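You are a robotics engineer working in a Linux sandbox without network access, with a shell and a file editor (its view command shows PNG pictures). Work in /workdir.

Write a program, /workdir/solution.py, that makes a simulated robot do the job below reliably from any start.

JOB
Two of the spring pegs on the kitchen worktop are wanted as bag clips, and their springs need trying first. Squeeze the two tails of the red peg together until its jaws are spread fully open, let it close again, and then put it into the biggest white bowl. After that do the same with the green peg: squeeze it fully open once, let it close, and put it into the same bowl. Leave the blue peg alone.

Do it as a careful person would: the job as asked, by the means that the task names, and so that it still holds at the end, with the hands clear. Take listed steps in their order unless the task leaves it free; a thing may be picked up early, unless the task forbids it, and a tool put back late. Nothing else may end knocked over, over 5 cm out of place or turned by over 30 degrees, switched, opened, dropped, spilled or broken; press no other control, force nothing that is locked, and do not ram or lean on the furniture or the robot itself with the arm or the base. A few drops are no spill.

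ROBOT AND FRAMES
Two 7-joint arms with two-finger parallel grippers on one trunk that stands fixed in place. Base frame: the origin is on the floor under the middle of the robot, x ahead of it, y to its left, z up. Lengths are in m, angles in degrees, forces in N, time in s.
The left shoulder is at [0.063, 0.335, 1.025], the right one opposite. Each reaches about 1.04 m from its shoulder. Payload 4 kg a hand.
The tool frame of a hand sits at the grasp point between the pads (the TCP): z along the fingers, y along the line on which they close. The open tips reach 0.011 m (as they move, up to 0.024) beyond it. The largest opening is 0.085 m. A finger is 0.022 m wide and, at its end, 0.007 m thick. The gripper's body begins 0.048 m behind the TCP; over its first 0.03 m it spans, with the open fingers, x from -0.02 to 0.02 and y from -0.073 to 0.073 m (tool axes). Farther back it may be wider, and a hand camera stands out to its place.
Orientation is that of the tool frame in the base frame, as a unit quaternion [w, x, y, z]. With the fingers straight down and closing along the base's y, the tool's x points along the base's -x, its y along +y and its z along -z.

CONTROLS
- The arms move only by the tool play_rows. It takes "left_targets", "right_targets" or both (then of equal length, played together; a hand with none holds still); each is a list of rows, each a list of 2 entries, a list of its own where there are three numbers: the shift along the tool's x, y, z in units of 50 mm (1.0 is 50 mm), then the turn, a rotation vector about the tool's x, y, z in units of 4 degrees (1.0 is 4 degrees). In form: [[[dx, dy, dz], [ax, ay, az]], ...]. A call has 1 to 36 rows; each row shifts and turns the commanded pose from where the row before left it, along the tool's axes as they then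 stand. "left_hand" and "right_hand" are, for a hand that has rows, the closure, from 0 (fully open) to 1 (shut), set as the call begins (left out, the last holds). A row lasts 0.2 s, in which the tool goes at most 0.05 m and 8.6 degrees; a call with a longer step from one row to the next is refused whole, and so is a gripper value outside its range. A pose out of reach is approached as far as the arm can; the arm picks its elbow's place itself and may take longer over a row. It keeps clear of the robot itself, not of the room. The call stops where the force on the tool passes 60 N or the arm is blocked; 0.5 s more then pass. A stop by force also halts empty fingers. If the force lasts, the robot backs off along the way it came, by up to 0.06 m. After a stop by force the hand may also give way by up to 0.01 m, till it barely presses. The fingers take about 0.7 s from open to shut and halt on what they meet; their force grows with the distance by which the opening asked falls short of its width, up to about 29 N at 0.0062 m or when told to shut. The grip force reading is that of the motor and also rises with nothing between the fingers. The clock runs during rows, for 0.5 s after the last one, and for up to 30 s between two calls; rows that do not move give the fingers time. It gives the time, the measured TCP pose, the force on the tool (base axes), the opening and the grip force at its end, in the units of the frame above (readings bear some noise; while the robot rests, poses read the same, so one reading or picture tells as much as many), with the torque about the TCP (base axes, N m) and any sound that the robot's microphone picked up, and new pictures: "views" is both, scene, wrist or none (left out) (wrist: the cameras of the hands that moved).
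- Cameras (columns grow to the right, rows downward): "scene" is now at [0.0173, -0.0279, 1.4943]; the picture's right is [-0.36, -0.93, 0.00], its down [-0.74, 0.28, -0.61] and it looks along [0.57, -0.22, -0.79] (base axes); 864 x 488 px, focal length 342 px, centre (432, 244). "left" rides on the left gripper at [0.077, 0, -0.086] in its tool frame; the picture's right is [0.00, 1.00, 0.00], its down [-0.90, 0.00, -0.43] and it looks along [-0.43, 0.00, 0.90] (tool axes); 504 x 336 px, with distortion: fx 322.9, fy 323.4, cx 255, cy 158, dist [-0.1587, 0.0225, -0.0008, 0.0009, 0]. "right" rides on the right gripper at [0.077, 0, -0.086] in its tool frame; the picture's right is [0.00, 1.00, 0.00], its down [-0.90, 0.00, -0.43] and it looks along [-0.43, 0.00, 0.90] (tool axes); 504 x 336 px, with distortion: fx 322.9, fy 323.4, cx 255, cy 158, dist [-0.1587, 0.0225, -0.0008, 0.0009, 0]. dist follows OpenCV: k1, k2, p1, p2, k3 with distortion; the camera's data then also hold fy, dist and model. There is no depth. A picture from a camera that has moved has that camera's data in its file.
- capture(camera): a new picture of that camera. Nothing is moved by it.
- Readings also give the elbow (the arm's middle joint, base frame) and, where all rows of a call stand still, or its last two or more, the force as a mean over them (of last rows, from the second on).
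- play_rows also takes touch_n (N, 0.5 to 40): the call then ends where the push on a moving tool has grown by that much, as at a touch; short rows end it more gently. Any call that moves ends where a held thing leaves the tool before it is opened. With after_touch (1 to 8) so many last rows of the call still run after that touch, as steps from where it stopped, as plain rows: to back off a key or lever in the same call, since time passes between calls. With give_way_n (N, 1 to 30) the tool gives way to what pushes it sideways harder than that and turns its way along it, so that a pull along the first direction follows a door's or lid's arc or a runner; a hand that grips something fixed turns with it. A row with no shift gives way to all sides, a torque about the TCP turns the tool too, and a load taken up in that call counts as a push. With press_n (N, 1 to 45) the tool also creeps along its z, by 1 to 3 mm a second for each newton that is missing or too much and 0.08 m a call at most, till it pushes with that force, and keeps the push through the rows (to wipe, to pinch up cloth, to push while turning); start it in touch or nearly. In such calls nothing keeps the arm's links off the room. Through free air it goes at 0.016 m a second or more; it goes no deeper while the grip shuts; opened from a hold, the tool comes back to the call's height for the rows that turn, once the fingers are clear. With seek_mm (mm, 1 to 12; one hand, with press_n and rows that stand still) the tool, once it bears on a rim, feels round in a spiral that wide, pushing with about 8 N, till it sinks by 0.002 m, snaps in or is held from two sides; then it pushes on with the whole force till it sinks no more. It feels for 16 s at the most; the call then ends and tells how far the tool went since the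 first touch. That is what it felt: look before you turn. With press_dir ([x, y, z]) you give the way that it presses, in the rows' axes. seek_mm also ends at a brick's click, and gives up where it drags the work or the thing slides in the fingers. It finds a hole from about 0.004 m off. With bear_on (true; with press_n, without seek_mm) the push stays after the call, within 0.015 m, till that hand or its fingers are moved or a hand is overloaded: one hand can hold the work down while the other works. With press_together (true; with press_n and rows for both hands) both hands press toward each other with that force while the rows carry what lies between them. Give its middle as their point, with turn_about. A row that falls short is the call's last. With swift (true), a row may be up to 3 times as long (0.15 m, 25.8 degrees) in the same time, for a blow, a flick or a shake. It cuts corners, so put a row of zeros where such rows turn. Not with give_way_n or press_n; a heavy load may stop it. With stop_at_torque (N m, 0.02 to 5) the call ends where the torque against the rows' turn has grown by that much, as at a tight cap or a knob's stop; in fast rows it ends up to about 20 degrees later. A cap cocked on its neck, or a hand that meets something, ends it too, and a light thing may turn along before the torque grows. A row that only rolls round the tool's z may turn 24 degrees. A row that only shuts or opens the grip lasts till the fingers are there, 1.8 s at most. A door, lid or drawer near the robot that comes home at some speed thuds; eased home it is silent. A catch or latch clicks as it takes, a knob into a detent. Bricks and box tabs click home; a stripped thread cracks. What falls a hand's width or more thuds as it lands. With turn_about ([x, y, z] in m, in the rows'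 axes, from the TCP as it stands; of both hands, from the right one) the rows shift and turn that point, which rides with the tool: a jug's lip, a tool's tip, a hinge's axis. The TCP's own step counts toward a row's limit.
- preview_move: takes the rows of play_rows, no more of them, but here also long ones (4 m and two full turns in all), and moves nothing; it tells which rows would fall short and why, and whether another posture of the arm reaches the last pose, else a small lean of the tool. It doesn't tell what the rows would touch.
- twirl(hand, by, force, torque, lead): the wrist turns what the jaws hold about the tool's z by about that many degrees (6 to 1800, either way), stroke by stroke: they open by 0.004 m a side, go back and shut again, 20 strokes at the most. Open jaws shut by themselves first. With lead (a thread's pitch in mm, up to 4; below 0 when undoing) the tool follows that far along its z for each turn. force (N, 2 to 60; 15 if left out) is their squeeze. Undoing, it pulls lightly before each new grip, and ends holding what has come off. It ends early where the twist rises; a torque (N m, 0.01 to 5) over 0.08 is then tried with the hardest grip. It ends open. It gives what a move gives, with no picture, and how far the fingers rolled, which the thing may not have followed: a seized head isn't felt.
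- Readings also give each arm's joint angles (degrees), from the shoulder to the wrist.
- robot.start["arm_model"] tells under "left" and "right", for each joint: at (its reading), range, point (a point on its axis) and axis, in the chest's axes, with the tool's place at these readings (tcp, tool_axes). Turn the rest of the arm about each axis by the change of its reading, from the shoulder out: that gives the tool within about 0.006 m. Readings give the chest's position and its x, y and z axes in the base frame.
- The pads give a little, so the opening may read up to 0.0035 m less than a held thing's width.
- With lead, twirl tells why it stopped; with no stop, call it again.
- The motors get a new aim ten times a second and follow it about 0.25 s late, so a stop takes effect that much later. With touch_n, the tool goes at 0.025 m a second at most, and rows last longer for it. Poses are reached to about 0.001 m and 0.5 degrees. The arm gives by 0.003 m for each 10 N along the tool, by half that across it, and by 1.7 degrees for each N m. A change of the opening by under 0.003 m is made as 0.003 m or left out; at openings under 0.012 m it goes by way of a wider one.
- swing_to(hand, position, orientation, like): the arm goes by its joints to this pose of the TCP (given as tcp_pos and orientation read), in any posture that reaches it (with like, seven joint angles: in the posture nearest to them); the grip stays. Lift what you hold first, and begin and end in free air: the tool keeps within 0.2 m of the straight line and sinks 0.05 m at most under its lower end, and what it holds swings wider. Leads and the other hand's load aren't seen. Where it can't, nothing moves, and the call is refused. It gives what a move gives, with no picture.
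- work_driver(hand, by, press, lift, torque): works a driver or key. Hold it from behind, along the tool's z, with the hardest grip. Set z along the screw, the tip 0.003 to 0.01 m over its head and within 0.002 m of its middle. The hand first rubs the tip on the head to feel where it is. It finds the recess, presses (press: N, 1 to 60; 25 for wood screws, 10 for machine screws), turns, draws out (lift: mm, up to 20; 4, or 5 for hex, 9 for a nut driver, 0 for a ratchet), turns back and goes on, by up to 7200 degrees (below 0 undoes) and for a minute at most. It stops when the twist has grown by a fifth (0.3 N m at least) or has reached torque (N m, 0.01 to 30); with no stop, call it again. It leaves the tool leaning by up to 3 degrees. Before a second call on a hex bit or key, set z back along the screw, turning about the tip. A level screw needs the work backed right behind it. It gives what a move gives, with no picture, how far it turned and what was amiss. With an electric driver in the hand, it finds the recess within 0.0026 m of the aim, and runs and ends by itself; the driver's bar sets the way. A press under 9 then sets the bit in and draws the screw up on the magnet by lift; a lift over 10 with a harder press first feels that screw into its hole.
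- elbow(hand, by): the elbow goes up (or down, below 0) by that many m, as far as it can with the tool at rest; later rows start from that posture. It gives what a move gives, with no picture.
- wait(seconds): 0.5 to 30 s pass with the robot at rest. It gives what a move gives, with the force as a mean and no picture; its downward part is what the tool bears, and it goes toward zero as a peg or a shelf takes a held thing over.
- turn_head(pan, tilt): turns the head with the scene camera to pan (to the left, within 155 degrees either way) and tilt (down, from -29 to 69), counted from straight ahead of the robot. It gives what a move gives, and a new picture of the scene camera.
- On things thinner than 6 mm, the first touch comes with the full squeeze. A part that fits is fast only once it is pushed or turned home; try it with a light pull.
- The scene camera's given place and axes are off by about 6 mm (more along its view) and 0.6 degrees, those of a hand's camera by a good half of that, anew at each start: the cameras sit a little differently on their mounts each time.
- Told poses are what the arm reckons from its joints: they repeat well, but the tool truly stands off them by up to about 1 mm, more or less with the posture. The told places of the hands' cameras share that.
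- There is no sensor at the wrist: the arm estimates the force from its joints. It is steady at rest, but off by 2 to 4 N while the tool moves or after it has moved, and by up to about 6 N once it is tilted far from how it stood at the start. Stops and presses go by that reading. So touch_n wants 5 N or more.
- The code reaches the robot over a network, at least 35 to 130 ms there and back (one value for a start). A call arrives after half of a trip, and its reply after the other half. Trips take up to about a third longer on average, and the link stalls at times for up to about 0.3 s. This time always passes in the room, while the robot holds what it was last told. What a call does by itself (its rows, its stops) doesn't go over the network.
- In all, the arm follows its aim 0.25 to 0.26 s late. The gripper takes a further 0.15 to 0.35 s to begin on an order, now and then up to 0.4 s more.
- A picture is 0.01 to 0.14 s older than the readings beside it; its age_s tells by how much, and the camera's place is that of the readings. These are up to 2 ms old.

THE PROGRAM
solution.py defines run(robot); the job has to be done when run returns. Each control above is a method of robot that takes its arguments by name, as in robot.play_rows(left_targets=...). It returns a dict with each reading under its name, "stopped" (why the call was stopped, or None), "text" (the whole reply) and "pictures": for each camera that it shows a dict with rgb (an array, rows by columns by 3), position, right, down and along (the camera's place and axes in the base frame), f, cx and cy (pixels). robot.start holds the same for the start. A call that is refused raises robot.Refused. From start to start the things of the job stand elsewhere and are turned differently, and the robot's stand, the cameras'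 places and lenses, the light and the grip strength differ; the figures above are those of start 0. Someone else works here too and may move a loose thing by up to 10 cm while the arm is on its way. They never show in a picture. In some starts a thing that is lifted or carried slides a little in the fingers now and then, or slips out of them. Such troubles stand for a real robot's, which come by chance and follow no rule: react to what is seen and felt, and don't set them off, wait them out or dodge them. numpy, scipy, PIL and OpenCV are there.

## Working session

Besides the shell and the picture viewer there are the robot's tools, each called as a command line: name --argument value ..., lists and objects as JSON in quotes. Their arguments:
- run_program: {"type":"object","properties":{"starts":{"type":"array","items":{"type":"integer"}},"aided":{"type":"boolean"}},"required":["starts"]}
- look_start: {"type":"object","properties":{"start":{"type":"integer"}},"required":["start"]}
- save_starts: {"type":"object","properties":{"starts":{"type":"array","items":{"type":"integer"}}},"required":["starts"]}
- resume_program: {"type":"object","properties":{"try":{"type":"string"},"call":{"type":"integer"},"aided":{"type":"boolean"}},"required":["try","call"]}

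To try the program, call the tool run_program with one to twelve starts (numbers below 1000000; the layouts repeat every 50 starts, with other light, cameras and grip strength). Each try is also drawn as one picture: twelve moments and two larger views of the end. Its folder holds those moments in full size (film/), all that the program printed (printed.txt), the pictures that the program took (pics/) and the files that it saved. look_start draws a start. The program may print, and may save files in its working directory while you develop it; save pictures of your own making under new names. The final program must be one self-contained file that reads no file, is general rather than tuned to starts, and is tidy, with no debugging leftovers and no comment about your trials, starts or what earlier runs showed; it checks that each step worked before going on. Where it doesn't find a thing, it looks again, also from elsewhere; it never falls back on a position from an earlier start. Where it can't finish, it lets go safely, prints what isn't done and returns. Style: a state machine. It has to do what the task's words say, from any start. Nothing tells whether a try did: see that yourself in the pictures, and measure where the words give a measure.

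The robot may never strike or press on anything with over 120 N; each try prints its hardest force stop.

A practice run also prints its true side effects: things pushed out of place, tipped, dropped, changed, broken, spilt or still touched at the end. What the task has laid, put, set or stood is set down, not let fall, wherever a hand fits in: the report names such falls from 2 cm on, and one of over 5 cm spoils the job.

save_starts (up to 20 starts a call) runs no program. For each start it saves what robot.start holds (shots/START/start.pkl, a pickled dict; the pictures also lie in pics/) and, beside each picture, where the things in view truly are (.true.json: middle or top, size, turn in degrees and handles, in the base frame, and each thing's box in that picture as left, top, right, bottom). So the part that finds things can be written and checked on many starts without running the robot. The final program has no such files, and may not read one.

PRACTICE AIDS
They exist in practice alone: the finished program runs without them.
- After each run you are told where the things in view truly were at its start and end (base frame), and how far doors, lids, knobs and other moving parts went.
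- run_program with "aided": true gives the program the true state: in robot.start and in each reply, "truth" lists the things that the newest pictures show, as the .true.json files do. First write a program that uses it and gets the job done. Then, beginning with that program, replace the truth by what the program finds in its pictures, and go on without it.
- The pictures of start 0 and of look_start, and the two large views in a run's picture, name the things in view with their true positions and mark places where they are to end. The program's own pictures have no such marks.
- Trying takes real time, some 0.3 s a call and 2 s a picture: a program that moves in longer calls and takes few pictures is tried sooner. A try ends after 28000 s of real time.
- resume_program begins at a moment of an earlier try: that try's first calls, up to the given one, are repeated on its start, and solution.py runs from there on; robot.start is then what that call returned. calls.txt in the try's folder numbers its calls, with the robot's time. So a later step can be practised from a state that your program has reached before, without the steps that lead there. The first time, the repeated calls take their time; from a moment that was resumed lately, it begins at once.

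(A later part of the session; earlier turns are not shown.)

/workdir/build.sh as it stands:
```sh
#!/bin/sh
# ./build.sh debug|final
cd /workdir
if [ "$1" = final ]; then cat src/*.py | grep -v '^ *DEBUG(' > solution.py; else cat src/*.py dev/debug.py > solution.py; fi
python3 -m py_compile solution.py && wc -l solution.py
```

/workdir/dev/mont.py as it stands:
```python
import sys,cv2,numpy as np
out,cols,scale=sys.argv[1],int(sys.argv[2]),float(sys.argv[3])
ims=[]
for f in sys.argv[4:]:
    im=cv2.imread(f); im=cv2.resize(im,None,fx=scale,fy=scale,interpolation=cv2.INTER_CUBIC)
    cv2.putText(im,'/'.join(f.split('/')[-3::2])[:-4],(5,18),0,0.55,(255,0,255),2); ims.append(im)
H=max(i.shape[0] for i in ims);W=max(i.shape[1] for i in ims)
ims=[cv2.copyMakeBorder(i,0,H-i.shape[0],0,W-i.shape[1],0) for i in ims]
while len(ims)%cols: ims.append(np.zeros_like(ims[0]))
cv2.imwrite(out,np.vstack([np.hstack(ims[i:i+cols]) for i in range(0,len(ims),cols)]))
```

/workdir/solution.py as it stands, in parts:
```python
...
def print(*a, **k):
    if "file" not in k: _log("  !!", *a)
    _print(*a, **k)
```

run_program --starts '[1020,1121,1222,1323,1424,1525,1626,1727,1828,1929,2030,2131]'

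```text
start 1020: the program ran to its end; ended at 175 s after 93 calls; force stops 0; side effects: none; picture: runs/042_start1020/film.png
truly, at the start (base frame, m): first peg lever middle [0.686, 0.154, 0.915], turned to -0.0 degrees (shut 0.0, open 24.0); clothes peg middle [0.688, 0.165, 0.915], turned -5.0 degrees; noodle bowl middle [0.605, -0.124, 0.946], turned 106.0 degrees; fifth peg lever middle [0.492, 0.165, 0.915], turned to -0.0 degrees (shut 0.0, open 24.0); clothes peg middle [0.499, 0.157, 0.915], turned -127.0 degrees; dipping dish middle [0.58, 0.25, 0.927], turned -180.0 degrees; clothes peg middle [0.539, 0.014, 0.915], turned -180.0 degrees; fourth peg lever middle [0.541, 0.025, 0.915], turned to -0.0 degrees (shut 0.0, open 24.0); dish sponge middle [0.545, 0.4, 0.925]; dipping sauce bottle lid middle [0.7, 0.25, 1.073], turned -90.0 degrees; dipping sauce bottle middle [0.7, 0.25, 0.994], turned -90.0 degrees; green scouring sponge middle [0.545, 0.58, 0.922]; mango cube middle [0.612, -0.363, 0.925], turned -171.0 degrees
truly, at the end (base frame, m): first peg lever middle [0.606, -0.114, 0.926], turned to -0.0 degrees (shut 0.0, open 24.0); clothes peg middle [0.609, -0.114, 0.916], turned 11.0 degrees; noodle bowl middle [0.606, -0.124, 0.946], turned 106.0 degrees; fifth peg lever middle [0.607, -0.129, 0.931], turned to -0.0 degrees (shut 0.0, open 24.0); clothes peg middle [0.614, -0.136, 0.93], turned -129.0 degrees; dish sponge middle [0.545, 0.4, 0.925]; green scouring sponge middle [0.545, 0.58, 0.922]; mango cube middle [0.613, -0.398, 0.925], turned -176.0 degrees; mango cube middle [0.612, -0.363, 0.925], turned -171.0 degrees; mango plate middle [0.63, -0.38, 0.919], turned 171.0 degrees; dipping dish middle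 [0.58, 0.25, 0.927], turned -180.0 degrees; mango cube middle [0.649, -0.399, 0.925], turned 180.0 degrees; mango cube middle [0.65, -0.362, 0.925], turned -169.0 degrees; dipping sauce bottle lid middle [0.7, 0.25, 1.073], turned -90.0 degrees; dipping sauce bottle middle [0.7, 0.25, 0.994], turned -90.0 degrees
truly, parts that move: first peg lever turns from 0 (shut) to 24 (open) degrees: -0 at the start, -0 to 24 on the way, -0 at the end; fifth peg lever turns from 0 (shut) to 24 (open) degrees: -0 at the start, -0 to 24 on the way, -0 at the end; fourth peg lever turns from 0 (shut) to 24 (open) degrees: -0 at the start, -0 to -0 on the way, -0 at the end; steamer switch slides from 0 (shut) to 2 (open) mm: -0 at the start, -0 to -0 on the way, -0 at the end; blender speed dial turns from 0 (shut) to 120 (open) degrees: 0 at the start, 0 to 0 on the way, 0 at the end; blender drive turns from 0 (shut) to 180 (open) degrees: -0 at the start, -0 to -0 on the way, -0 at the end; left cupboard door turns from 0 (shut) to 94 (open) degrees: 0 at the start, 0 to 0 on the way, 0 at the end
Trouble: the red peg slipped out of the fingers on the way down

start 1121: the program ran to its end; ended at 163 s after 91 calls; force stops 0; side effects: none; picture: runs/042_start1121/film.png
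truly, at the start (base frame, m): first peg lever middle [0.682, 0.204, 0.915], turned to -0.0 degrees (shut 0.0, open 24.0); clothes peg middle [0.693, 0.207, 0.915], turned -64.0 degrees; noodle bowl middle [0.681, -0.048, 0.946], turned -94.0 degrees; fifth peg lever middle [0.647, 0.144, 0.915], turned to -0.0 degrees (shut 0.0, open 24.0); clothes peg middle [0.636, 0.144, 0.915], turned 98.0 degrees; clothes peg middle [0.589, 0.064, 0.915], turned 180.0 degrees; fourth peg lever middle [0.591, 0.075, 0.915], turned to -0.0 degrees (shut 0.0, open 24.0); dipping dish middle [0.63, 0.3, 0.927], turned 180.0 degrees; dish sponge middle [0.595, 0.45, 0.925]; dipping sauce bottle lid middle [0.75, 0.3, 1.073], turned -90.0 degrees; mango cube middle [0.662, -0.314, 0.925], turned -171.0 degrees; dipping sauce bottle middle [0.75, 0.3, 0.994], turned -90.0 degrees; mango cube middle [0.7, -0.312, 0.925], turned -169.0 degrees; mango cube middle [0.663, -0.349, 0.925], turned -176.0 degrees; mango plate middle [0.68, -0.33, 0.919], turned 171.0 degrees
truly, at the end (base frame, m): first peg lever middle [0.677, -0.054, 0.919], turned to -0.0 degrees (shut 0.0, open 24.0); clothes peg middle [0.682, -0.045, 0.919], turned -19.0 degrees; noodle bowl middle [0.681, -0.048, 0.946], turned -94.0 degrees; fifth peg lever middle [0.685, -0.05, 0.93], turned to -0.0 degrees (shut 0.0, open 24.0); clothes peg middle [0.674, -0.049, 0.93], turned 99.0 degrees; dish sponge middle [0.595, 0.45, 0.925]; dipping dish middle [0.63, 0.3, 0.927], turned 180.0 degrees; green scouring sponge middle [0.595, 0.63, 0.922]; mango cube middle [0.663, -0.349, 0.925], turned -176.0 degrees; mango cube middle [0.662, -0.314, 0.925], turned -171.0 degrees; dipping sauce bottle lid middle [0.75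, 0.3, 1.073], turned -90.0 degrees; mango plate middle [0.68, -0.33, 0.919], turned 171.0 degrees; mango cube middle [0.699, -0.349, 0.925], turned 180.0 degrees
truly, parts that move: first peg lever turns from 0 (shut) to 24 (open) degrees: -0 at the start, -0 to 24 on the way, -0 at the end; fifth peg lever turns from 0 (shut) to 24 (open) degrees: -0 at the start, -0 to 24 on the way, -0 at the end; fourth peg lever turns from 0 (shut) to 24 (open) degrees: -0 at the start, -0 to -0 on the way, -0 at the end; steamer switch slides from 0 (shut) to 2 (open) mm: -0 at the start, -0 to -0 on the way, -0 at the end; blender speed dial turns from 0 (shut) to 120 (open) degrees: 0 at the start, 0 to 0 on the way, 0 at the end; blender drive turns from 0 (shut) to 180 (open) degrees: -0 at the start, -0 to -0 on the way, -0 at the end

start 1222: the program ran to its end; ended at 201 s after 111 calls; force stops 0; side effects: none; picture: runs/042_start1222/film.png
truly, at the start (base frame, m): first peg lever middle [0.66, 0.135, 0.915], turned to -0.0 degrees (shut 0.0, open 24.0); clothes peg middle [0.669, 0.141, 0.915], turned -41.0 degrees; noodle bowl middle [0.558, -0.162, 0.946], turned -18.0 degrees; fifth peg lever middle [0.667, -0.002, 0.915], turned to -0.0 degrees (shut 0.0, open 24.0); clothes peg middle [0.657, 0.002, 0.915], turned 81.0 degrees; dipping dish middle [0.58, 0.25, 0.927], turned 180.0 degrees; dipping sauce bottle lid middle [0.7, 0.25, 1.073], turned -90.0 degrees; dish sponge middle [0.545, 0.4, 0.925]; clothes peg middle [0.539, 0.014, 0.915], turned 180.0 degrees; fourth peg lever middle [0.541, 0.025, 0.915], turned to -0.0 degrees (shut 0.0, open 24.0); dipping sauce bottle middle [0.7, 0.25, 0.994], turned -90.0 degrees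; mango cube middle [0.612, -0.363, 0.925], turned -171.0 degrees
truly, at the end (base frame, m): first peg lever middle [0.552, -0.164, 0.919], turned to -0.0 degrees (shut 0.0, open 24.0); clothes peg middle [0.563, -0.164, 0.919], turned -79.0 degrees; noodle bowl middle [0.558, -0.162, 0.946], turned -18.0 degrees; fifth peg lever middle [0.555, -0.164, 0.93], turned to -0.0 degrees (shut 0.0, open 24.0); clothes peg middle [0.563, -0.157, 0.93], turned -40.0 degrees; dish sponge middle [0.545, 0.4, 0.925]; green scouring sponge middle [0.545, 0.58, 0.922]; mango cube middle [0.613, -0.398, 0.925], turned -176.0 degrees; mango cube middle [0.612, -0.363, 0.925], turned -171.0 degrees; mango plate middle [0.63, -0.38, 0.919], turned 171.0 degrees; dipping dish middle [0.58, 0.25, 0.927], turned 180.0 degrees; mango cube middle [0.649, -0.399, 0.925], turned 180.0 degrees; mango cube middle [0.65, -0.362, 0.925], turned -169.0 degrees; dipping sauce bottle lid middle [0.7, 0.25, 1.073], turned -90.0 degrees; dipping sauce bottle middle [0.7, 0.25, 0.994], turned -90.0 degrees
truly, parts that move: first peg lever turns from 0 (shut) to 24 (open) degrees: -0 at the start, -0 to 24 on the way, -0 at the end; fifth peg lever turns from 0 (shut) to 24 (open) degrees: -0 at the start, -0 to 24 on the way, -0 at the end; fourth peg lever turns from 0 (shut) to 24 (open) degrees: -0 at the start, -0 to -0 on the way, -0 at the end; steamer switch slides from 0 (shut) to 2 (open) mm: -0 at the start, -0 to -0 on the way, -0 at the end; blender speed dial turns from 0 (shut) to 120 (open) degrees: 0 at the start, 0 to 0 on the way, 0 at the end; blender drive turns from 0 (shut) to 180 (open) degrees: -0 at the start, -0 to -0 on the way, -0 at the end

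start 1323: the program ran to its end; ended at 184 s after 101 calls; force stops 0; side effects: none; picture: runs/042_start1323/film.png
truly, at the start (base frame, m): first peg lever middle [0.51, 0.168, 0.915], turned to -0.0 degrees (shut 0.0, open 24.0); clothes peg middle [0.5, 0.171, 0.915], turned 84.0 degrees; noodle bowl middle [0.576, -0.114, 0.946], turned -161.0 degrees; fifth peg lever middle [0.602, 0.119, 0.915], turned to -0.0 degrees (shut 0.0, open 24.0); clothes peg middle [0.591, 0.117, 0.915], turned 112.0 degrees; dipping dish middle [0.58, 0.25, 0.927], turned 180.0 degrees; dipping sauce bottle lid middle [0.7, 0.25, 1.073], turned -90.0 degrees; clothes peg middle [0.539, 0.014, 0.915], turned 180.0 degrees; fourth peg lever middle [0.541, 0.025, 0.915], turned to -0.0 degrees (shut 0.0, open 24.0); dish sponge middle [0.545, 0.4, 0.925]; dipping sauce bottle middle [0.7, 0.25, 0.994], turned -90.0 degrees; mango cube middle [0.612, -0.363, 0.925], turned -171.0 degrees
truly, at the end (base frame, m): first peg lever middle [0.575, -0.119, 0.919], turned to -0.0 degrees (shut 0.0, open 24.0); clothes peg middle [0.581, -0.11, 0.919], turned -19.0 degrees; noodle bowl middle [0.576, -0.114, 0.946], turned -161.0 degrees; fifth peg lever middle [0.58, -0.115, 0.93], turned to -0.0 degrees (shut 0.0, open 24.0); clothes peg middle [0.57, -0.111, 0.93], turned 79.0 degrees; dish sponge middle [0.545, 0.4, 0.925]; green scouring sponge middle [0.545, 0.58, 0.922]; mango cube middle [0.613, -0.398, 0.925], turned -176.0 degrees; mango cube middle [0.612, -0.363, 0.925], turned -171.0 degrees; mango plate middle [0.63, -0.38, 0.919], turned 171.0 degrees; mango cube middle [0.649, -0.399, 0.925], turned 180.0 degrees; dipping dish middle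 [0.58, 0.25, 0.927], turned 180.0 degrees; mango cube middle [0.65, -0.362, 0.925], turned -169.0 degrees; dipping sauce bottle lid middle [0.7, 0.25, 1.073], turned -90.0 degrees; dipping sauce bottle middle [0.7, 0.25, 0.994], turned -90.0 degrees
truly, parts that move: first peg lever turns from 0 (shut) to 24 (open) degrees: -0 at the start, -0 to 24 on the way, -0 at the end; fifth peg lever turns from 0 (shut) to 24 (open) degrees: -0 at the start, -0 to 24 on the way, -0 at the end; fourth peg lever turns from 0 (shut) to 24 (open) degrees: -0 at the start, -0 to -0 on the way, -0 at the end; steamer switch slides from 0 (shut) to 2 (open) mm: -0 at the start, -0 to -0 on the way, -0 at the end; blender speed dial turns from 0 (shut) to 120 (open) degrees: 0 at the start, 0 to 0 on the way, 0 at the end; blender drive turns from 0 (shut) to 180 (open) degrees: -0 at the start, -0 to -0 on the way, -0 at the end

start 1424: the program ran to its end; ended at 164 s after 91 calls; force stops 0; side effects: none; picture: runs/042_start1424/film.png
truly, at the start (base frame, m): first peg lever middle [0.668, 0.093, 0.915], turned to -0.0 degrees (shut 0.0, open 24.0); clothes peg middle [0.657, 0.094, 0.915], turned 94.0 degrees; noodle bowl middle [0.565, -0.174, 0.946], turned -98.0 degrees; fifth peg lever middle [0.709, 0.164, 0.915], turned to -0.0 degrees (shut 0.0, open 24.0); clothes peg middle [0.698, 0.163, 0.915], turned 109.0 degrees; clothes peg middle [0.539, 0.014, 0.915], turned 180.0 degrees; fourth peg lever middle [0.541, 0.025, 0.915], turned to -0.0 degrees (shut 0.0, open 24.0); dipping dish middle [0.58, 0.25, 0.927], turned 180.0 degrees; dipping sauce bottle lid middle [0.7, 0.25, 1.073], turned -90.0 degrees; dish sponge middle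 [0.545, 0.4, 0.925]; dipping sauce bottle middle [0.7, 0.25, 0.994], turned -90.0 degrees; mango cube middle [0.612, -0.363, 0.925], turned -171.0 degrees
truly, at the end (base frame, m): first peg lever middle [0.567, -0.176, 0.919], turned to -0.0 degrees (shut 0.0, open 24.0); clothes peg middle [0.557, -0.18, 0.919], turned 119.0 degrees; noodle bowl middle [0.565, -0.174, 0.946], turned -98.0 degrees; fifth peg lever middle [0.566, -0.171, 0.93], turned to -0.0 degrees (shut 0.0, open 24.0); clothes peg middle [0.564, -0.181, 0.93], turned 178.0 degrees; dish sponge middle [0.545, 0.4, 0.925]; green scouring sponge middle [0.545, 0.58, 0.922]; mango cube middle [0.613, -0.398, 0.925], turned -176.0 degrees; mango cube middle [0.612, -0.363, 0.925], turned -171.0 degrees; mango plate middle [0.63, -0.38, 0.919], turned 171.0 degrees; dipping dish middle [0.58, 0.25, 0.927], turned 180.0 degrees; mango cube middle [0.649, -0.399, 0.925], turned 180.0 degrees; mango cube middle [0.65, -0.362, 0.925], turned -169.0 degrees; dipping sauce bottle lid middle [0.7, 0.25, 1.073], turned -90.0 degrees; dipping sauce bottle middle [0.7, 0.25, 0.994], turned -90.0 degrees
truly, parts that move: first peg lever turns from 0 (shut) to 24 (open) degrees: -0 at the start, -0 to 24 on the way, -0 at the end; fifth peg lever turns from 0 (shut) to 24 (open) degrees: -0 at the start, -0 to 24 on the way, -0 at the end; fourth peg lever turns from 0 (shut) to 24 (open) degrees: -0 at the start, -0 to -0 on the way, -0 at the end; steamer switch slides from 0 (shut) to 2 (open) mm: -0 at the start, -0 to -0 on the way, -0 at the end; blender speed dial turns from 0 (shut) to 120 (open) degrees: 0 at the start, 0 to 0 on the way, 0 at the end; blender drive turns from 0 (shut) to 180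 (open) degrees: -0 at the start, -0 to -0 on the way, -0 at the end

start 1525: the program ran to its end; ended at 228 s after 124 calls; force stops 0; side effects: none; picture: runs/042_start1525/film.png
truly, at the start (base frame, m): first peg lever middle [0.602, 0.199, 0.915], turned to -0.0 degrees (shut 0.0, open 24.0); clothes peg middle [0.591, 0.2, 0.915], turned 96.0 degrees; noodle bowl middle [0.584, -0.087, 0.946], turned 162.0 degrees; fifth peg lever middle [0.696, 0.172, 0.915], turned to -0.0 degrees (shut 0.0, open 24.0); clothes peg middle [0.689, 0.18, 0.915], turned 49.0 degrees; clothes peg middle [0.539, 0.064, 0.915], turned 180.0 degrees; fourth peg lever middle [0.541, 0.075, 0.915], turned to -0.0 degrees (shut 0.0, open 24.0); dipping dish middle [0.58, 0.3, 0.927], turned 180.0 degrees; dish sponge middle [0.545, 0.45, 0.925]; dipping sauce bottle lid middle [0.7, 0.3, 1.073], turned -90.0 degrees; mango cube middle [0.612, -0.313, 0.925], turned -171.0 degrees; dipping sauce bottle middle [0.7, 0.3, 0.994], turned -90.0 degrees; mango cube middle [0.65, -0.312, 0.925], turned -169.0 degrees; mango plate middle [0.63, -0.33, 0.919], turned 171.0 degrees; mango cube middle [0.613, -0.348, 0.925], turned -176.0 degrees; rice cup middle [0.8, -0.13, 0.953], turned -167.0 degrees
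truly, at the end (base frame, m): first peg lever middle [0.582, -0.085, 0.926], turned to -0.0 degrees (shut 0.0, open 24.0); clothes peg middle [0.584, -0.086, 0.916], turned -20.0 degrees; noodle bowl middle [0.584, -0.087, 0.946], turned 162.0 degrees; fifth peg lever middle [0.576, -0.086, 0.933], turned to -0.0 degrees (shut 0.0, open 24.0); clothes peg middle [0.586, -0.086, 0.935], turned -82.0 degrees; dish sponge middle [0.545, 0.45, 0.925]; dipping dish middle [0.58, 0.3, 0.927], turned 180.0 degrees; green scouring sponge middle [0.545, 0.63, 0.922]; mango cube middle [0.613, -0.348, 0.925], turned -176.0 degrees; dipping sauce bottle lid middle [0.7, 0.3, 1.073], turned -90.0 degrees; mango cube middle [0.612, -0.313, 0.925], turned -171.0 degrees; mango plate middle [0.63, -0.33, 0.919], turned 171.0 degrees; mango cube middle [0.649, -0.349, 0.925], turned 180.0 degrees; mango cube middle [0.65, -0.312, 0.925], turned -169.0 degrees; dipping sauce bottle middle [0.7, 0.3, 0.994], turned -90.0 degrees
truly, parts that move: first peg lever turns from 0 (shut) to 24 (open) degrees: -0 at the start, -0 to 24 on the way, -0 at the end; fifth peg lever turns from 0 (shut) to 24 (open) degrees: -0 at the start, -0 to 24 on the way, -0 at the end; fourth peg lever turns from 0 (shut) to 24 (open) degrees: -0 at the start, -0 to -0 on the way, -0 at the end; steamer switch slides from 0 (shut) to 2 (open) mm: -0 at the start, -0 to -0 on the way, -0 at the end; blender speed dial turns from 0 (shut) to 120 (open) degrees: 0 at the start, 0 to 0 on the way, 0 at the end; blender drive turns from 0 (shut) to 180 (open) degrees: -0 at the start, -0 to -0 on the way, -0 at the end
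Trouble: the left arm was stopped: stopped in row 9 (left hand): the held thing left the tool; the commanded pose is now the measured one

start 1626: the program ran to its end; ended at 292 s after 164 calls; force stops 0; side effects: none; picture: runs/042_start1626/film.png
truly, at the start (base frame, m): first peg lever middle [0.793, 0.031, 0.915], turned to -0.0 degrees (shut 0.0, open 24.0); clothes peg middle [0.784, 0.037, 0.915], turned 65.0 degrees; noodle bowl middle [0.652, -0.158, 0.946], turned 12.0 degrees; fifth peg lever middle [0.707, 0.278, 0.915], turned to -0.0 degrees (shut 0.0, open 24.0); clothes peg middle [0.696, 0.279, 0.915], turned 94.0 degrees; clothes peg middle [0.589, 0.014, 0.915], turned 180.0 degrees; fourth peg lever middle [0.591, 0.025, 0.915], turned to -0.0 degrees (shut 0.0, open 24.0); dipping dish middle [0.63, 0.25, 0.927], turned 180.0 degrees; dipping sauce bottle lid middle [0.75, 0.25, 1.073], turned -90.0 degrees
truly, at the end (base frame, m): first peg lever middle [0.711, -0.083, 0.919], turned to -0.0 degrees (shut 0.0, open 24.0); clothes peg middle [0.703, -0.09, 0.919], turned 140.0 degrees; noodle bowl middle [0.705, -0.088, 0.946], turned 12.0 degrees; fifth peg lever middle [0.706, -0.082, 0.93], turned to -0.0 degrees (shut 0.0, open 24.0); clothes peg middle [0.704, -0.093, 0.93], turned 179.0 degrees; dish sponge middle [0.595, 0.4, 0.925]; green scouring sponge middle [0.595, 0.58, 0.922]; mango cube middle [0.663, -0.399, 0.925], turned -176.0 degrees; mango cube middle [0.662, -0.364, 0.925], turned -171.0 degrees; dipping dish middle [0.63, 0.25, 0.927], turned 180.0 degrees; mango plate middle [0.68, -0.38, 0.919], turned 171.0 degrees; mango cube middle [0.699, -0.399, 0.925], turned 180.0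 degrees; mango cube middle [0.7, -0.362, 0.925], turned -169.0 degrees
truly, parts that move: first peg lever turns from 0 (shut) to 24 (open) degrees: -0 at the start, -0 to 24 on the way, -0 at the end; fifth peg lever turns from 0 (shut) to 24 (open) degrees: -0 at the start, -0 to 24 on the way, -0 at the end; fourth peg lever turns from 0 (shut) to 24 (open) degrees: -0 at the start, -0 to -0 on the way, -0 at the end; steamer switch slides from 0 (shut) to 2 (open) mm: -0 at the start, -0 to -0 on the way, -0 at the end; blender speed dial turns from 0 (shut) to 120 (open) degrees: 0 at the start, 0 to 0 on the way, 0 at the end; blender drive turns from 0 (shut) to 180 (open) degrees: -0 at the start, -0 to -0 on the way, -0 at the end

start 1727: the program ran to its end; ended at 182 s after 98 calls; force stops 0; side effects: none; picture: runs/042_start1727/film.png
truly, at the start (base frame, m): first peg lever middle [0.51, 0.1, 0.915], turned to -0.0 degrees (shut 0.0, open 24.0); clothes peg middle [0.499, 0.102, 0.915], turned 87.0 degrees; noodle bowl middle [0.626, -0.167, 0.946], turned -89.0 degrees; fifth peg lever middle [0.716, 0.026, 0.915], turned to -0.0 degrees (shut 0.0, open 24.0); clothes peg middle [0.727, 0.025, 0.915], turned -83.0 degrees; dipping dish middle [0.58, 0.25, 0.927], turned 180.0 degrees; clothes peg middle [0.539, 0.014, 0.915], turned 180.0 degrees; fourth peg lever middle [0.541, 0.025, 0.915], turned to -0.0 degrees (shut 0.0, open 24.0); dipping sauce bottle lid middle [0.7, 0.25, 1.073], turned -90.0 degrees; dish sponge middle [0.545, 0.4, 0.925]; dipping sauce bottle middle [0.7, 0.25, 0.994], turned -90.0 degrees
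truly, at the end (base frame, m): first peg lever middle [0.63, -0.189, 0.919], turned to -0.0 degrees (shut 0.0, open 24.0); clothes peg middle [0.628, -0.179, 0.919], turned 24.0 degrees; noodle bowl middle [0.626, -0.168, 0.946], turned -89.0 degrees; fifth peg lever middle [0.63, -0.169, 0.929], turned to -0.0 degrees (shut 0.0, open 24.0); clothes peg middle [0.639, -0.165, 0.929], turned -56.0 degrees; dish sponge middle [0.545, 0.4, 0.925]; mango cube middle [0.613, -0.398, 0.925], turned -176.0 degrees; mango cube middle [0.612, -0.363, 0.925], turned -171.0 degrees; mango plate middle [0.63, -0.38, 0.919], turned 171.0 degrees; dipping dish middle [0.58, 0.25, 0.927], turned 180.0 degrees; mango cube middle [0.649, -0.399, 0.925], turned 180.0 degrees; mango cube middle [0.65, -0.362, 0.925], turned -169.0 degrees; dipping sauce bottle lid middle [0.7, 0.25, 1.073], turned -90.0 degrees; dipping sauce bottle middle [0.7, 0.25, 0.994], turned -90.0 degrees
truly, parts that move: first peg lever turns from 0 (shut) to 24 (open) degrees: -0 at the start, -0 to 24 on the way, -0 at the end; fifth peg lever turns from 0 (shut) to 24 (open) degrees: -0 at the start, -0 to 24 on the way, -0 at the end; fourth peg lever turns from 0 (shut) to 24 (open) degrees: -0 at the start, -0 to -0 on the way, -0 at the end; steamer switch slides from 0 (shut) to 2 (open) mm: -0 at the start, -0 to -0 on the way, -0 at the end; blender speed dial turns from 0 (shut) to 120 (open) degrees: 0 at the start, 0 to 0 on the way, 0 at the end; blender drive turns from 0 (shut) to 180 (open) degrees: -0 at the start, -0 to -0 on the way, -0 at the end
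Trouble: the green peg slipped out of the fingers on the way down

start 1828: the program ran to its end; ended at 253 s after 142 calls; force stops 0; side effects: none; picture: runs/042_start1828/film.png
truly, at the start (base frame, m): first peg lever middle [0.62, 0.039, 0.915], turned to -0.0 degrees (shut 0.0, open 24.0); clothes peg middle [0.611, 0.032, 0.915], turned 138.0 degrees; noodle bowl middle [0.594, -0.186, 0.946], turned -159.0 degrees; fifth peg lever middle [0.623, 0.11, 0.915], turned to -0.0 degrees (shut 0.0, open 24.0); clothes peg middle [0.63, 0.102, 0.915], turned -130.0 degrees; clothes peg middle [0.539, -0.036, 0.915], turned 180.0 degrees; fourth peg lever middle [0.541, -0.025, 0.915], turned to -0.0 degrees (shut 0.0, open 24.0); dipping dish middle [0.58, 0.2, 0.927], turned 180.0 degrees; dipping sauce bottle lid middle [0.7, 0.2, 1.073], turned -90.0 degrees; dish sponge middle [0.545, 0.35, 0.925]; dipping sauce bottle middle [0.7, 0.2, 0.994], turned -90.0 degrees
truly, at the end (base frame, m): clothes peg middle [0.593, -0.192, 0.919], turned 178.0 degrees; noodle bowl middle [0.594, -0.186, 0.946], turned -159.0 degrees; fifth peg lever middle [0.59, -0.181, 0.93], turned to -0.0 degrees (shut 0.0, open 24.0); clothes peg middle [0.598, -0.188, 0.93], turned -122.0 degrees; dish sponge middle [0.545, 0.35, 0.925]; green scouring sponge middle [0.545, 0.53, 0.922]; mango cube middle [0.613, -0.448, 0.925], turned -176.0 degrees; mango cube middle [0.612, -0.413, 0.925], turned -171.0 degrees; mango plate middle [0.63, -0.43, 0.919], turned 171.0 degrees; mango cube middle [0.649, -0.449, 0.925], turned 180.0 degrees; mango cube middle [0.65, -0.412, 0.925], turned -169.0 degrees; dipping dish middle [0.58, 0.2, 0.927],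 turned 180.0 degrees; dipping sauce bottle lid middle [0.7, 0.2, 1.073], turned -90.0 degrees
truly, parts that move: first peg lever turns from 0 (shut) to 24 (open) degrees: -0 at the start, -0 to 24 on the way, -0 at the end; fifth peg lever turns from 0 (shut) to 24 (open) degrees: -0 at the start, -0 to 24 on the way, -0 at the end; fourth peg lever turns from 0 (shut) to 24 (open) degrees: -0 at the start, -0 to -0 on the way, -0 at the end; steamer switch slides from 0 (shut) to 2 (open) mm: -0 at the start, -0 to -0 on the way, -0 at the end; blender speed dial turns from 0 (shut) to 120 (open) degrees: 0 at the start, 0 to 0 on the way, 0 at the end; blender drive turns from 0 (shut) to 180 (open) degrees: -0 at the start, -0 to -0 on the way, -0 at the end
Trouble: the green peg is not where it was

start 1929: the program ran to its end; ended at 170 s after 95 calls; force stops 0; side effects: none; picture: runs/042_start1929/film.png
truly, at the start (base frame, m): first peg lever middle [0.64, 0.091, 0.915], turned to -0.0 degrees (shut 0.0, open 24.0); clothes peg middle [0.642, 0.08, 0.915], turned -162.0 degrees; noodle bowl middle [0.645, -0.132, 0.946], turned 175.0 degrees; fifth peg lever middle [0.751, 0.164, 0.915], turned to -0.0 degrees (shut 0.0, open 24.0); clothes peg middle [0.76, 0.161, 0.915], turned -100.0 degrees; clothes peg middle [0.589, 0.014, 0.915], turned 180.0 degrees; fourth peg lever middle [0.591, 0.025, 0.915], turned to -0.0 degrees (shut 0.0, open 24.0); dipping dish middle [0.63, 0.25, 0.927], turned 180.0 degrees; dipping sauce bottle lid middle [0.75, 0.25, 1.073], turned -90.0 degrees; dish sponge middle [0.595, 0.4, 0.925]
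truly, at the end (base frame, m): first peg lever middle [0.65, -0.123, 0.919], turned to -0.0 degrees (shut 0.0, open 24.0); clothes peg middle [0.651, -0.133, 0.919], turned -161.0 degrees; noodle bowl middle [0.645, -0.132, 0.946], turned 175.0 degrees; fifth peg lever middle [0.638, -0.135, 0.93], turned to -0.0 degrees (shut 0.0, open 24.0); clothes peg middle [0.646, -0.142, 0.93], turned -120.0 degrees; dish sponge middle [0.595, 0.4, 0.925]; green scouring sponge middle [0.595, 0.58, 0.922]; mango cube middle [0.663, -0.399, 0.925], turned -176.0 degrees; mango cube middle [0.662, -0.364, 0.925], turned -171.0 degrees; dipping dish middle [0.63, 0.25, 0.927], turned 180.0 degrees; mango plate middle [0.68, -0.38, 0.919], turned 171.0 degrees; mango cube middle [0.699, -0.399, 0.925], turned 180.0 degrees; mango cube middle [0.7, -0.362, 0.925], turned -169.0 degrees
truly, parts that move: first peg lever turns from 0 (shut) to 24 (open) degrees: -0 at the start, -0 to 24 on the way, -0 at the end; fifth peg lever turns from 0 (shut) to 24 (open) degrees: -0 at the start, -0 to 24 on the way, -0 at the end; fourth peg lever turns from 0 (shut) to 24 (open) degrees: -0 at the start, -0 to -0 on the way, -0 at the end; steamer switch slides from 0 (shut) to 2 (open) mm: -0 at the start, -0 to -0 on the way, -0 at the end; blender speed dial turns from 0 (shut) to 120 (open) degrees: 0 at the start, 0 to 0 on the way, 0 at the end; blender drive turns from 0 (shut) to 180 (open) degrees: -0 at the start, -0 to -0 on the way, -0 at the end

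start 2030: the program ran to its end; ended at 434 s after 232 calls; force stops 0; side effects: none; picture: runs/042_start2030/film.png
truly, at the start (base frame, m): first peg lever middle [0.812, 0.2, 0.915], turned to -0.0 degrees (shut 0.0, open 24.0); clothes peg middle [0.817, 0.19, 0.915], turned -145.0 degrees; noodle bowl middle [0.58, -0.117, 0.946], turned -26.0 degrees; fifth peg lever middle [0.514, 0.313, 0.915], turned to -0.0 degrees (shut 0.0, open 24.0); clothes peg middle [0.503, 0.313, 0.915], turned 98.0 degrees; clothes peg middle [0.539, 0.014, 0.915], turned 180.0 degrees; fourth peg lever middle [0.541, 0.025, 0.915], turned to -0.0 degrees (shut 0.0, open 24.0); dish sponge middle [0.545, 0.4, 0.925]; dipping dish middle [0.58, 0.25, 0.927], turned 180.0 degrees; dipping sauce bottle lid middle [0.7, 0.25, 1.073], turned -90.0 degrees; green scouring sponge middle [0.545, 0.58, 0.922]; dipping sauce bottle middle [0.7, 0.25, 0.994], turned -90.0 degrees; steamer switch middle [0.777, 0.04, 0.945], slid to -0.0 (shut 0.0, open 0.002); rice cup middle [0.8, -0.18, 0.953], turned -167.0 degrees; mango cube middle [0.612, -0.363, 0.925], turned -171.0 degrees; dirty rice bowl middle [0.77, 0.428, 0.938], turned 166.0 degrees
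truly, at the end (base frame, m): first peg lever middle [0.584, -0.122, 0.919], turned to -0.0 degrees (shut 0.0, open 24.0); clothes peg middle [0.576, -0.116, 0.919], turned -139.0 degrees; noodle bowl middle [0.58, -0.117, 0.946], turned -26.0 degrees; fifth peg lever middle [0.584, -0.12, 0.93], turned to -0.0 degrees (shut 0.0, open 24.0); clothes peg middle [0.574, -0.116, 0.93], turned 79.0 degrees; dish sponge middle [0.545, 0.4, 0.925]; green scouring sponge middle [0.545, 0.58, 0.922]; mango cube middle [0.613, -0.398, 0.925], turned -176.0 degrees; mango cube middle [0.612, -0.363, 0.925], turned -171.0 degrees; mango plate middle [0.63, -0.38, 0.919], turned 171.0 degrees; dipping dish middle [0.58, 0.25, 0.927], turned 180.0 degrees; mango cube middle [0.649, -0.399, 0.925], turned 180.0 degrees; mango cube middle [0.65, -0.362, 0.925], turned -169.0 degrees; dipping sauce bottle lid middle [0.7, 0.25, 1.073], turned -90.0 degrees; dipping sauce bottle middle [0.7, 0.25, 0.994], turned -90.0 degrees
truly, parts that move: first peg lever turns from 0 (shut) to 24 (open) degrees: -0 at the start, -0 to 24 on the way, -0 at the end; fifth peg lever turns from 0 (shut) to 24 (open) degrees: -0 at the start, -0 to 24 on the way, -0 at the end; fourth peg lever turns from 0 (shut) to 24 (open) degrees: -0 at the start, -0 to -0 on the way, -0 at the end; steamer switch slides from 0 (shut) to 2 (open) mm: -0 at the start, -0 to -0 on the way, -0 at the end; blender speed dial turns from 0 (shut) to 120 (open) degrees: 0 at the start, 0 to 0 on the way, 0 at the end; blender drive turns from 0 (shut) to 180 (open) degrees: -0 at the start, -0 to -0 on the way, -0 at the end
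Trouble: the red peg is not where it was
Trouble: no way to get at the red peg
Trouble: no way to get at the red peg
Trouble: the left arm was stopped: stopped in row 14 (left hand): the held thing left the tool; the commanded pose is now the measured one

start 2131: the program ran to its end; ended at 244 s after 130 calls; force stops 0; side effects: none; picture: runs/042_start2131/film.png
truly, at the start (base frame, m): first peg lever middle [0.811, 0.219, 0.915], turned to -0.0 degrees (shut 0.0, open 24.0); clothes peg middle [0.817, 0.228, 0.915], turned -21.0 degrees; noodle bowl middle [0.584, -0.099, 0.946], turned 10.0 degrees; fifth peg lever middle [0.625, 0.173, 0.915], turned to -0.0 degrees (shut 0.0, open 24.0); clothes peg middle [0.616, 0.168, 0.915], turned 129.0 degrees; dipping dish middle [0.58, 0.3, 0.927], turned -180.0 degrees; fourth peg lever middle [0.541, 0.075, 0.915], turned to -0.0 degrees (shut 0.0, open 24.0); clothes peg middle [0.539, 0.064, 0.915], turned -180.0 degrees; dipping sauce bottle middle [0.7, 0.3, 0.994], turned -90.0 degrees; dish sponge middle [0.545, 0.45, 0.925]; mango cube middle [0.612, -0.313, 0.925], turned -171.0 degrees; mango cube middle [0.613, -0.348, 0.925], turned -176.0 degrees; mango cube middle [0.65, -0.312, 0.925], turned -169.0 degrees; mango plate middle [0.63, -0.33, 0.919], turned 171.0 degrees
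truly, at the end (base frame, m): first peg lever middle [0.579, -0.102, 0.919], turned to -0.0 degrees (shut 0.0, open 24.0); noodle bowl middle [0.584, -0.099, 0.946], turned 10.0 degrees; fifth peg lever middle [0.588, -0.104, 0.93], turned to -0.0 degrees (shut 0.0, open 24.0); clothes peg middle [0.578, -0.1, 0.93], turned 80.0 degrees; dish sponge middle [0.545, 0.45, 0.925]; dipping dish middle [0.58, 0.3, 0.927], turned -180.0 degrees; mango cube middle [0.613, -0.348, 0.925], turned -176.0 degrees; green scouring sponge middle [0.545, 0.63, 0.922]; dipping sauce bottle lid middle [0.7, 0.3, 1.073], turned -90.0 degrees; mango cube middle [0.612, -0.313, 0.925], turned -171.0 degrees; mango plate middle [0.63, -0.33, 0.919], turned 171.0 degrees; mango cube middle [0.649, -0.349, 0.925], turned 180.0 degrees; mango cube middle [0.65, -0.312, 0.925], turned -169.0 degrees; dipping sauce bottle middle [0.7, 0.3, 0.994], turned -90.0 degrees
truly, parts that move: first peg lever turns from 0 (shut) to 24 (open) degrees: -0 at the start, -0 to 24 on the way, -0 at the end; fifth peg lever turns from 0 (shut) to 24 (open) degrees: -0 at the start, -0 to 24 on the way, -0 at the end; fourth peg lever turns from 0 (shut) to 24 (open) degrees: -0 at the start, -0 to -0 on the way, -0 at the end; steamer switch slides from 0 (shut) to 2 (open) mm: -0 at the start, -0 to -0 on the way, -0 at the end; blender speed dial turns from 0 (shut) to 120 (open) degrees: 0 at the start, 0 to 0 on the way, 0 at the end; blender drive turns from 0 (shut) to 180 (open) degrees: -0 at the start, -0 to -0 on the way, -0 at the end
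```

```bash
cd /workdir && ls -d runs/04[1-9]_* | tr '\n' ' '; echo; grep -c DEBUG solution.py; python3 dev/brief.py runs/042_start1020 runs/042_start1525 runs/042_start1626 runs/042_start1727 runs/042_start1828 runs/042_start2030 | sed 's/ d[0-9] b([^)]*)//g; s/ lifted \[[^]]*\]//g' | cut -c1-220
```

```text
runs/041_start157 runs/041_start207 runs/041_start257 runs/041_start307 runs/042_start1020 runs/042_start1121 runs/042_start1222 runs/042_start1323 runs/042_start1424 runs/042_start1525 runs/042_start1626 runs/042_start1727 runs/042_start1828 runs/042_start1929 runs/042_start2030 runs/042_start2131 
16
=== runs/042_start1020 
[14s SURVEY] 
 squeeze l a32 t0 p5 r6 cl8.6 @0.69,0.16,-5 SQ(10.0,18.0,v0.35) 
 put_in_bowl r a-11 t0 p25 r0 cl19.3 @0.69,0.16,-6 g14.8 down r a-11 t0 p15 r0 cl7.3 d6! !! the red peg slipped out of the fingers on the way down 
 squeeze r a32 t-180 p0 r0 cl34.4 @0.50,0.16,-128 SQ(10.0,21.8,v0.88) 
 put_in_bowl r a-11 t-180 p0 r0 cl33.8 @0.50,0.16,-128 g14.4 down r a-11 t-180 p0 r0 cl7.9 d17!
=== runs/042_start1525 
[13s SURVEY] 
 squeeze l a32 t-180 p-5 r0 cl14.8 @0.60,0.20,96 SQ(9.6,21.0,v0.86) 
 put_in_bowl l a-11 t-180 p0 r0 cl33.8 @0.60,0.20,96 g14.4 down l a-11 t-180 p0 r0 cl7.9 !! the left arm was stopped: row 9 (left hand): the held thing left the tool 
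[86s SURVEY] 
 put_in_bowl l a-11 t0 p0 r0 cl33.8 @0.56,0.16,-67 BACK g11.1 down l a-11 t0 p0 r0 cl8.5 d2 
 squeeze l a32 t-180 p0 r0 cl27.1 @0.69,0.17,48 SQ(9.6,22.7,v0.87) 
 put_in_bowl l a-11 t0 p0 r0 cl26.7 @0.69,0.18,48 g14.1 down l a-11 t0 p0 r0 cl7.9 d14!
=== runs/042_start1626 
[14s SURVEY] 
 put_aside l a4 t-82 p40 r0 cl21.7 @0.79,0.03,66 g63.3 aside l a4 t-82 p40 r0 cl20.8 @0.72,0.00,60 d1 
 squeeze r a32 t0 p20 r0 cl32.7 @0.72,0.01,60 LOOK(True,11) SQ(9.2,10.7,v0.24) LOOK(True,14) 
 put_in_bowl r a-11 t0 p10 r0 cl27.7 @0.72,0.01,60 LOOK(True,87) 
[110s SURVEY] 
 put_aside l a26 t-150 p20 r0 cl19.7 @0.72,0.01,60 g9.6 aside l a26 t-180 p20 r0 cl33.1 @0.68,0.09,160 d1 
 put_in_bowl l a-11 t-180 p20 r0 cl32.2 @0.68,0.08,161 g14.1 down l a-11 t-180 p20 r0 cl9.8 d1 
 squeeze l a32 t-180 p10 r6 cl9.2 @0.70,0.28,93 SQ(10.4,22.4,v0.90) aside l a32 t-180 p10 r0 cl26.3 @0.68,0.12,160 d3 
 put_in_bowl l a-11 t-180 p20 r0 cl32.2 @0.68,0.12,159 g14.1 down l a-11 t-180 p20 r0 cl9.6 d8!
=== runs/042_start1727 
[14s SURVEY] 
 squeeze l a32 t-180 p0 r0 cl34.4 @0.50,0.10,87 SQ(9.6,21.4,v0.84) 
 put_in_bowl r a-11 t0 p0 r0 cl33.8 @0.50,0.10,87 g14.4 down r a-11 t0 p0 r0 cl9.0 d1 
 squeeze r a32 t-180 p35 r-6 cl13.7 @0.72,0.03,-82 SQ(8.4,19.8,v0.80) 
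 put_in_bowl l a-11 t0 p30 r6 cl8.8 @0.72,0.03,-82 g12.3 down l a-11 t0 p15 r0 cl7.3 d8!LEFT !! the green peg slipped out of the fingers on the way down
=== runs/042_start1828 
[14s SURVEY] 
 put_aside l a-11 t-180 p0 r0 cl29.3 @0.62,0.04,138 g14.4 aside l a-11 t-180 p0 r0 cl31.8 @0.65,-0.00,140 d1 
 squeeze l a32 t-180 p0 r0 cl34.4 @0.65,-0.00,140 SQ(9.9,20.6,v0.85) 
 put_in_bowl r a-11 t-180 p0 r0 cl31.8 @0.65,-0.00,140 g14.4 down r a-11 t-180 p0 r0 cl7.9 d1 
 squeeze r a32 t-180 p0 r0 cl20.5 @0.62,0.11,-133 !! the green peg is not where it was 
[152s SURVEY] 
 squeeze r a32 t-180 p0 r0 cl34.4 @0.54,0.12,-116 SQ(9.6,19.7,v0.83) 
 put_in_bowl r a-11 t-180 p0 r0 cl20.8 @0.54,0.12,-116 g14.1 down r a-11 t-180 p0 r0 cl7.2 d8!
=== runs/042_start2030 
[14s SURVEY] 
 squeeze l a32 t-180 p45 r-6 cl10.4 @0.82,0.20,-145 SQ(9.1,19.3,v0.79) 
 put_aside l a-11 t150 p20 r-6 cl12.3 @0.82,0.19,-146 !! the red peg is not where it was 
[92s SURVEY] !! no way to get at the red peg 
[130s SURVEY] !! no way to get at the red peg 
[165s SURVEY] 
 put_aside l a4 t82 p30 r0 cl-5.2 @0.89,0.19,-112 g61.6 aside l a4 t82 p30 r0 cl27.3 @0.62,0.13,-60 !! the left arm was stopped: row 14 (left hand): the held thing left the tool 
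[231s SURVEY] 
 put_aside l a32 t-180 p10 r0 cl22.5 @0.51,-0.05,157 g10.1 aside l a32 t-180 p10 r0 cl34.7 @0.63,0.08,160 d1 
 put_in_bowl r a-11 t-180 p10 r0 cl33.7 @0.63,0.08,160 g14.1 down r a-11 t-180 p10 r0 cl9.7 d1 
 put_aside l a-11 t-180 p10 r0 cl18.1 @0.51,0.31,98 g14.4 aside l a-11 t-180 p10 r0 cl34.0 @0.63,0.12,160 d1 
 squeeze l a32 t-180 p0 r0 cl29.6 @0.63,0.12,160 SQ(10.1,20.5,v0.86) 
 put_in_bowl l a-11 t-180 p5 r0 cl33.9 @0.63,0.12,159 g14.4 down l a-11 t-180 p5 r0 cl8.4 d9!
```

```bash
cd /workdir && python3 dev/mont.py dev/m0.png 4 0.6 $(for d in runs/042_*; do ls $d/pics/*.png | tail -1; done)
```

```text
(no output)
```

View /workdir/dev/m0.png

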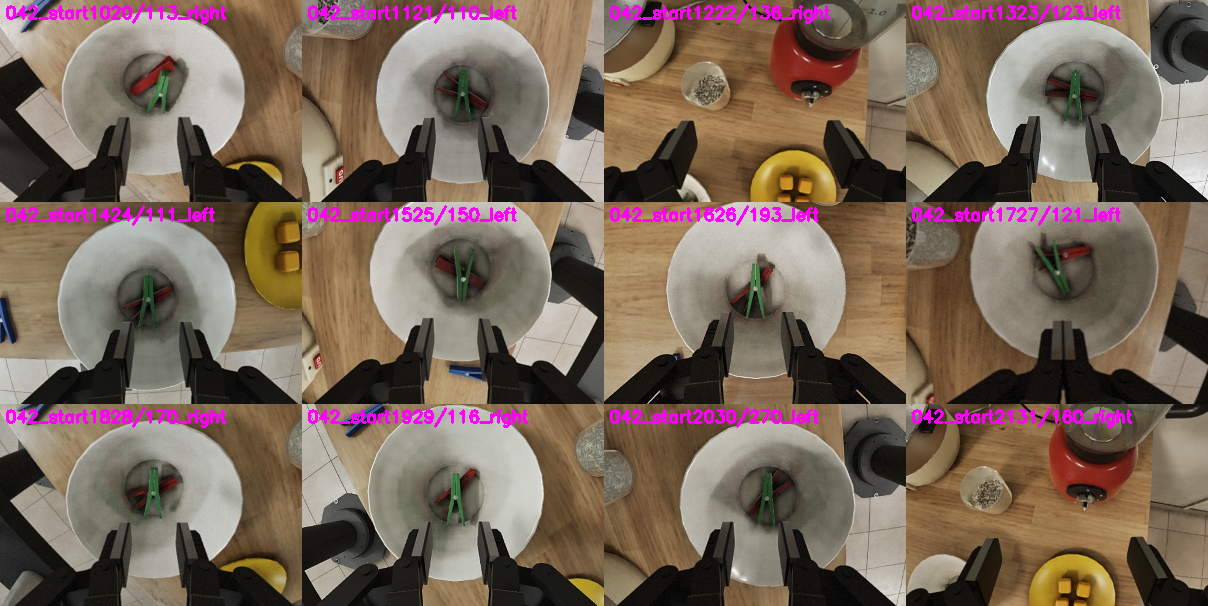

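```bash
cd /workdir && ./build.sh final && grep -n -i -E "debug|pickle|open\(|truth|start[0-9]|trial|TODO" solution.py; python3 - <<'E'
import ast,re,collections
src=open('/workdir/solution.py').read()
tree=ast.parse(src)
words=collections.Counter(re.findall(r'[A-Za-z_][A-Za-z_0-9]*',src))
# names defined but used once only
for n in ast.walk(tree):
    if isinstance(n,(ast.FunctionDef,ast.ClassDef)) and words[n.name]<2: print('unused def',n.name)
for n in tree.body:
    if isinstance(n,ast.Assign):
        for t in n.targets:
            for m in ast.walk(t):
                if isinstance(m,ast.Name) and words[m.id]<2: print('unused const',m.id)
    if isinstance(n,(ast.Import,ast.ImportFrom)):
        for a in n.names:
            if words[a.asname or a.name]<2: print('unused import',a.name)
# unused locals / arguments
for f in ast.walk(tree):
    if isinstance(f,ast.FunctionDef):
        st={m.id for m in ast.walk(f) if isinstance(m,ast.Name) and isinstance(m.ctx,ast.Store)}|{a.arg for a in f.args.args}
        ld={m.id for m in ast.walk(f) if isinstance(m,ast.Name) and isinstance(m.ctx,ast.Load)}
        u=st-ld-{'_','self'}
        if u: print('unused local',f.name,u)
attrs=collections.Counter(m.attr for m in ast.walk(tree) if isinstance(m,ast.Attribute) and isinstance(m.ctx,ast.Load))
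for m in ast.walk(tree):
    if isinstance(m,ast.Attribute) and isinstance(m.ctx,ast.Store) and not attrs[m.attr]: print('unused attr',m.attr)
print(max(map(len,src.splitlines())), '\n\n\n\n' in src)
E
grep -n "#" solution.py | cut -c1-150
```

```text
1362 solution.py
1121:        if not (SQUEEZED_WIDTH[0] < self.arm.width < SQUEEZED_WIDTH[1] and self.jaws_look_open()):
1294:    def jaws_look_open(self):
118 False
25:# A peg is two levers, each a flat piece with this outline. Its x runs from the pivot toward the
26:# tails. It lies on its side, with the pivot upright, unless a fall has rolled it onto its back.
32:# Round things: the colour, radius and height of the top to look for, and the discs (radius,
33:# height) that the thing fills. White vessels are measured, starting from the sizes listed.
40:# The gripper.
46:# The left arm; the right one is its mirror image.
51:# ---------------------------------------------------------------------------------- geometry
115:# ------------------------------------------------------------------------------------ vision
369:# ------------------------------------------------------------------------------------- the map
563:# ------------------------------------------------------------------------------------ planning
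630:# Fingers that close askew push the peg away as they turn it, so they start farther in.
858:# -------------------------------------------------------------------------------------- motion
860:# Poses of the left hand, well above everything that stands on the worktop.
987:# ------------------------------------------------------------------------------------- the job
990:ROOMY, TIGHTEST = 0.007, -0.006     # clearances round the hand
991:SQUEEZED_WIDTH = 0.005, 0.0115      # the fingers' opening with both tails together
992:SAFE_TAIL_WIDTH = 0.0082            # under this, they hold only the tails' very ends
1004:        self.view = None            # the last close look
1006:        self.laid = {}              # how the pegs were laid in the bowl
1007:        self.move = None            # the way down to the peg in hand or about to be taken
1008:        self.next_step = None       # the state that this move is for
1010:        self.failed = []            # moves that did not work
1012:        self.setbacks = 0           # surveys since the last step that brought the job on
1035:    # States
1218:    # Choosing
1258:    # Looking
1301:    # Moving
```

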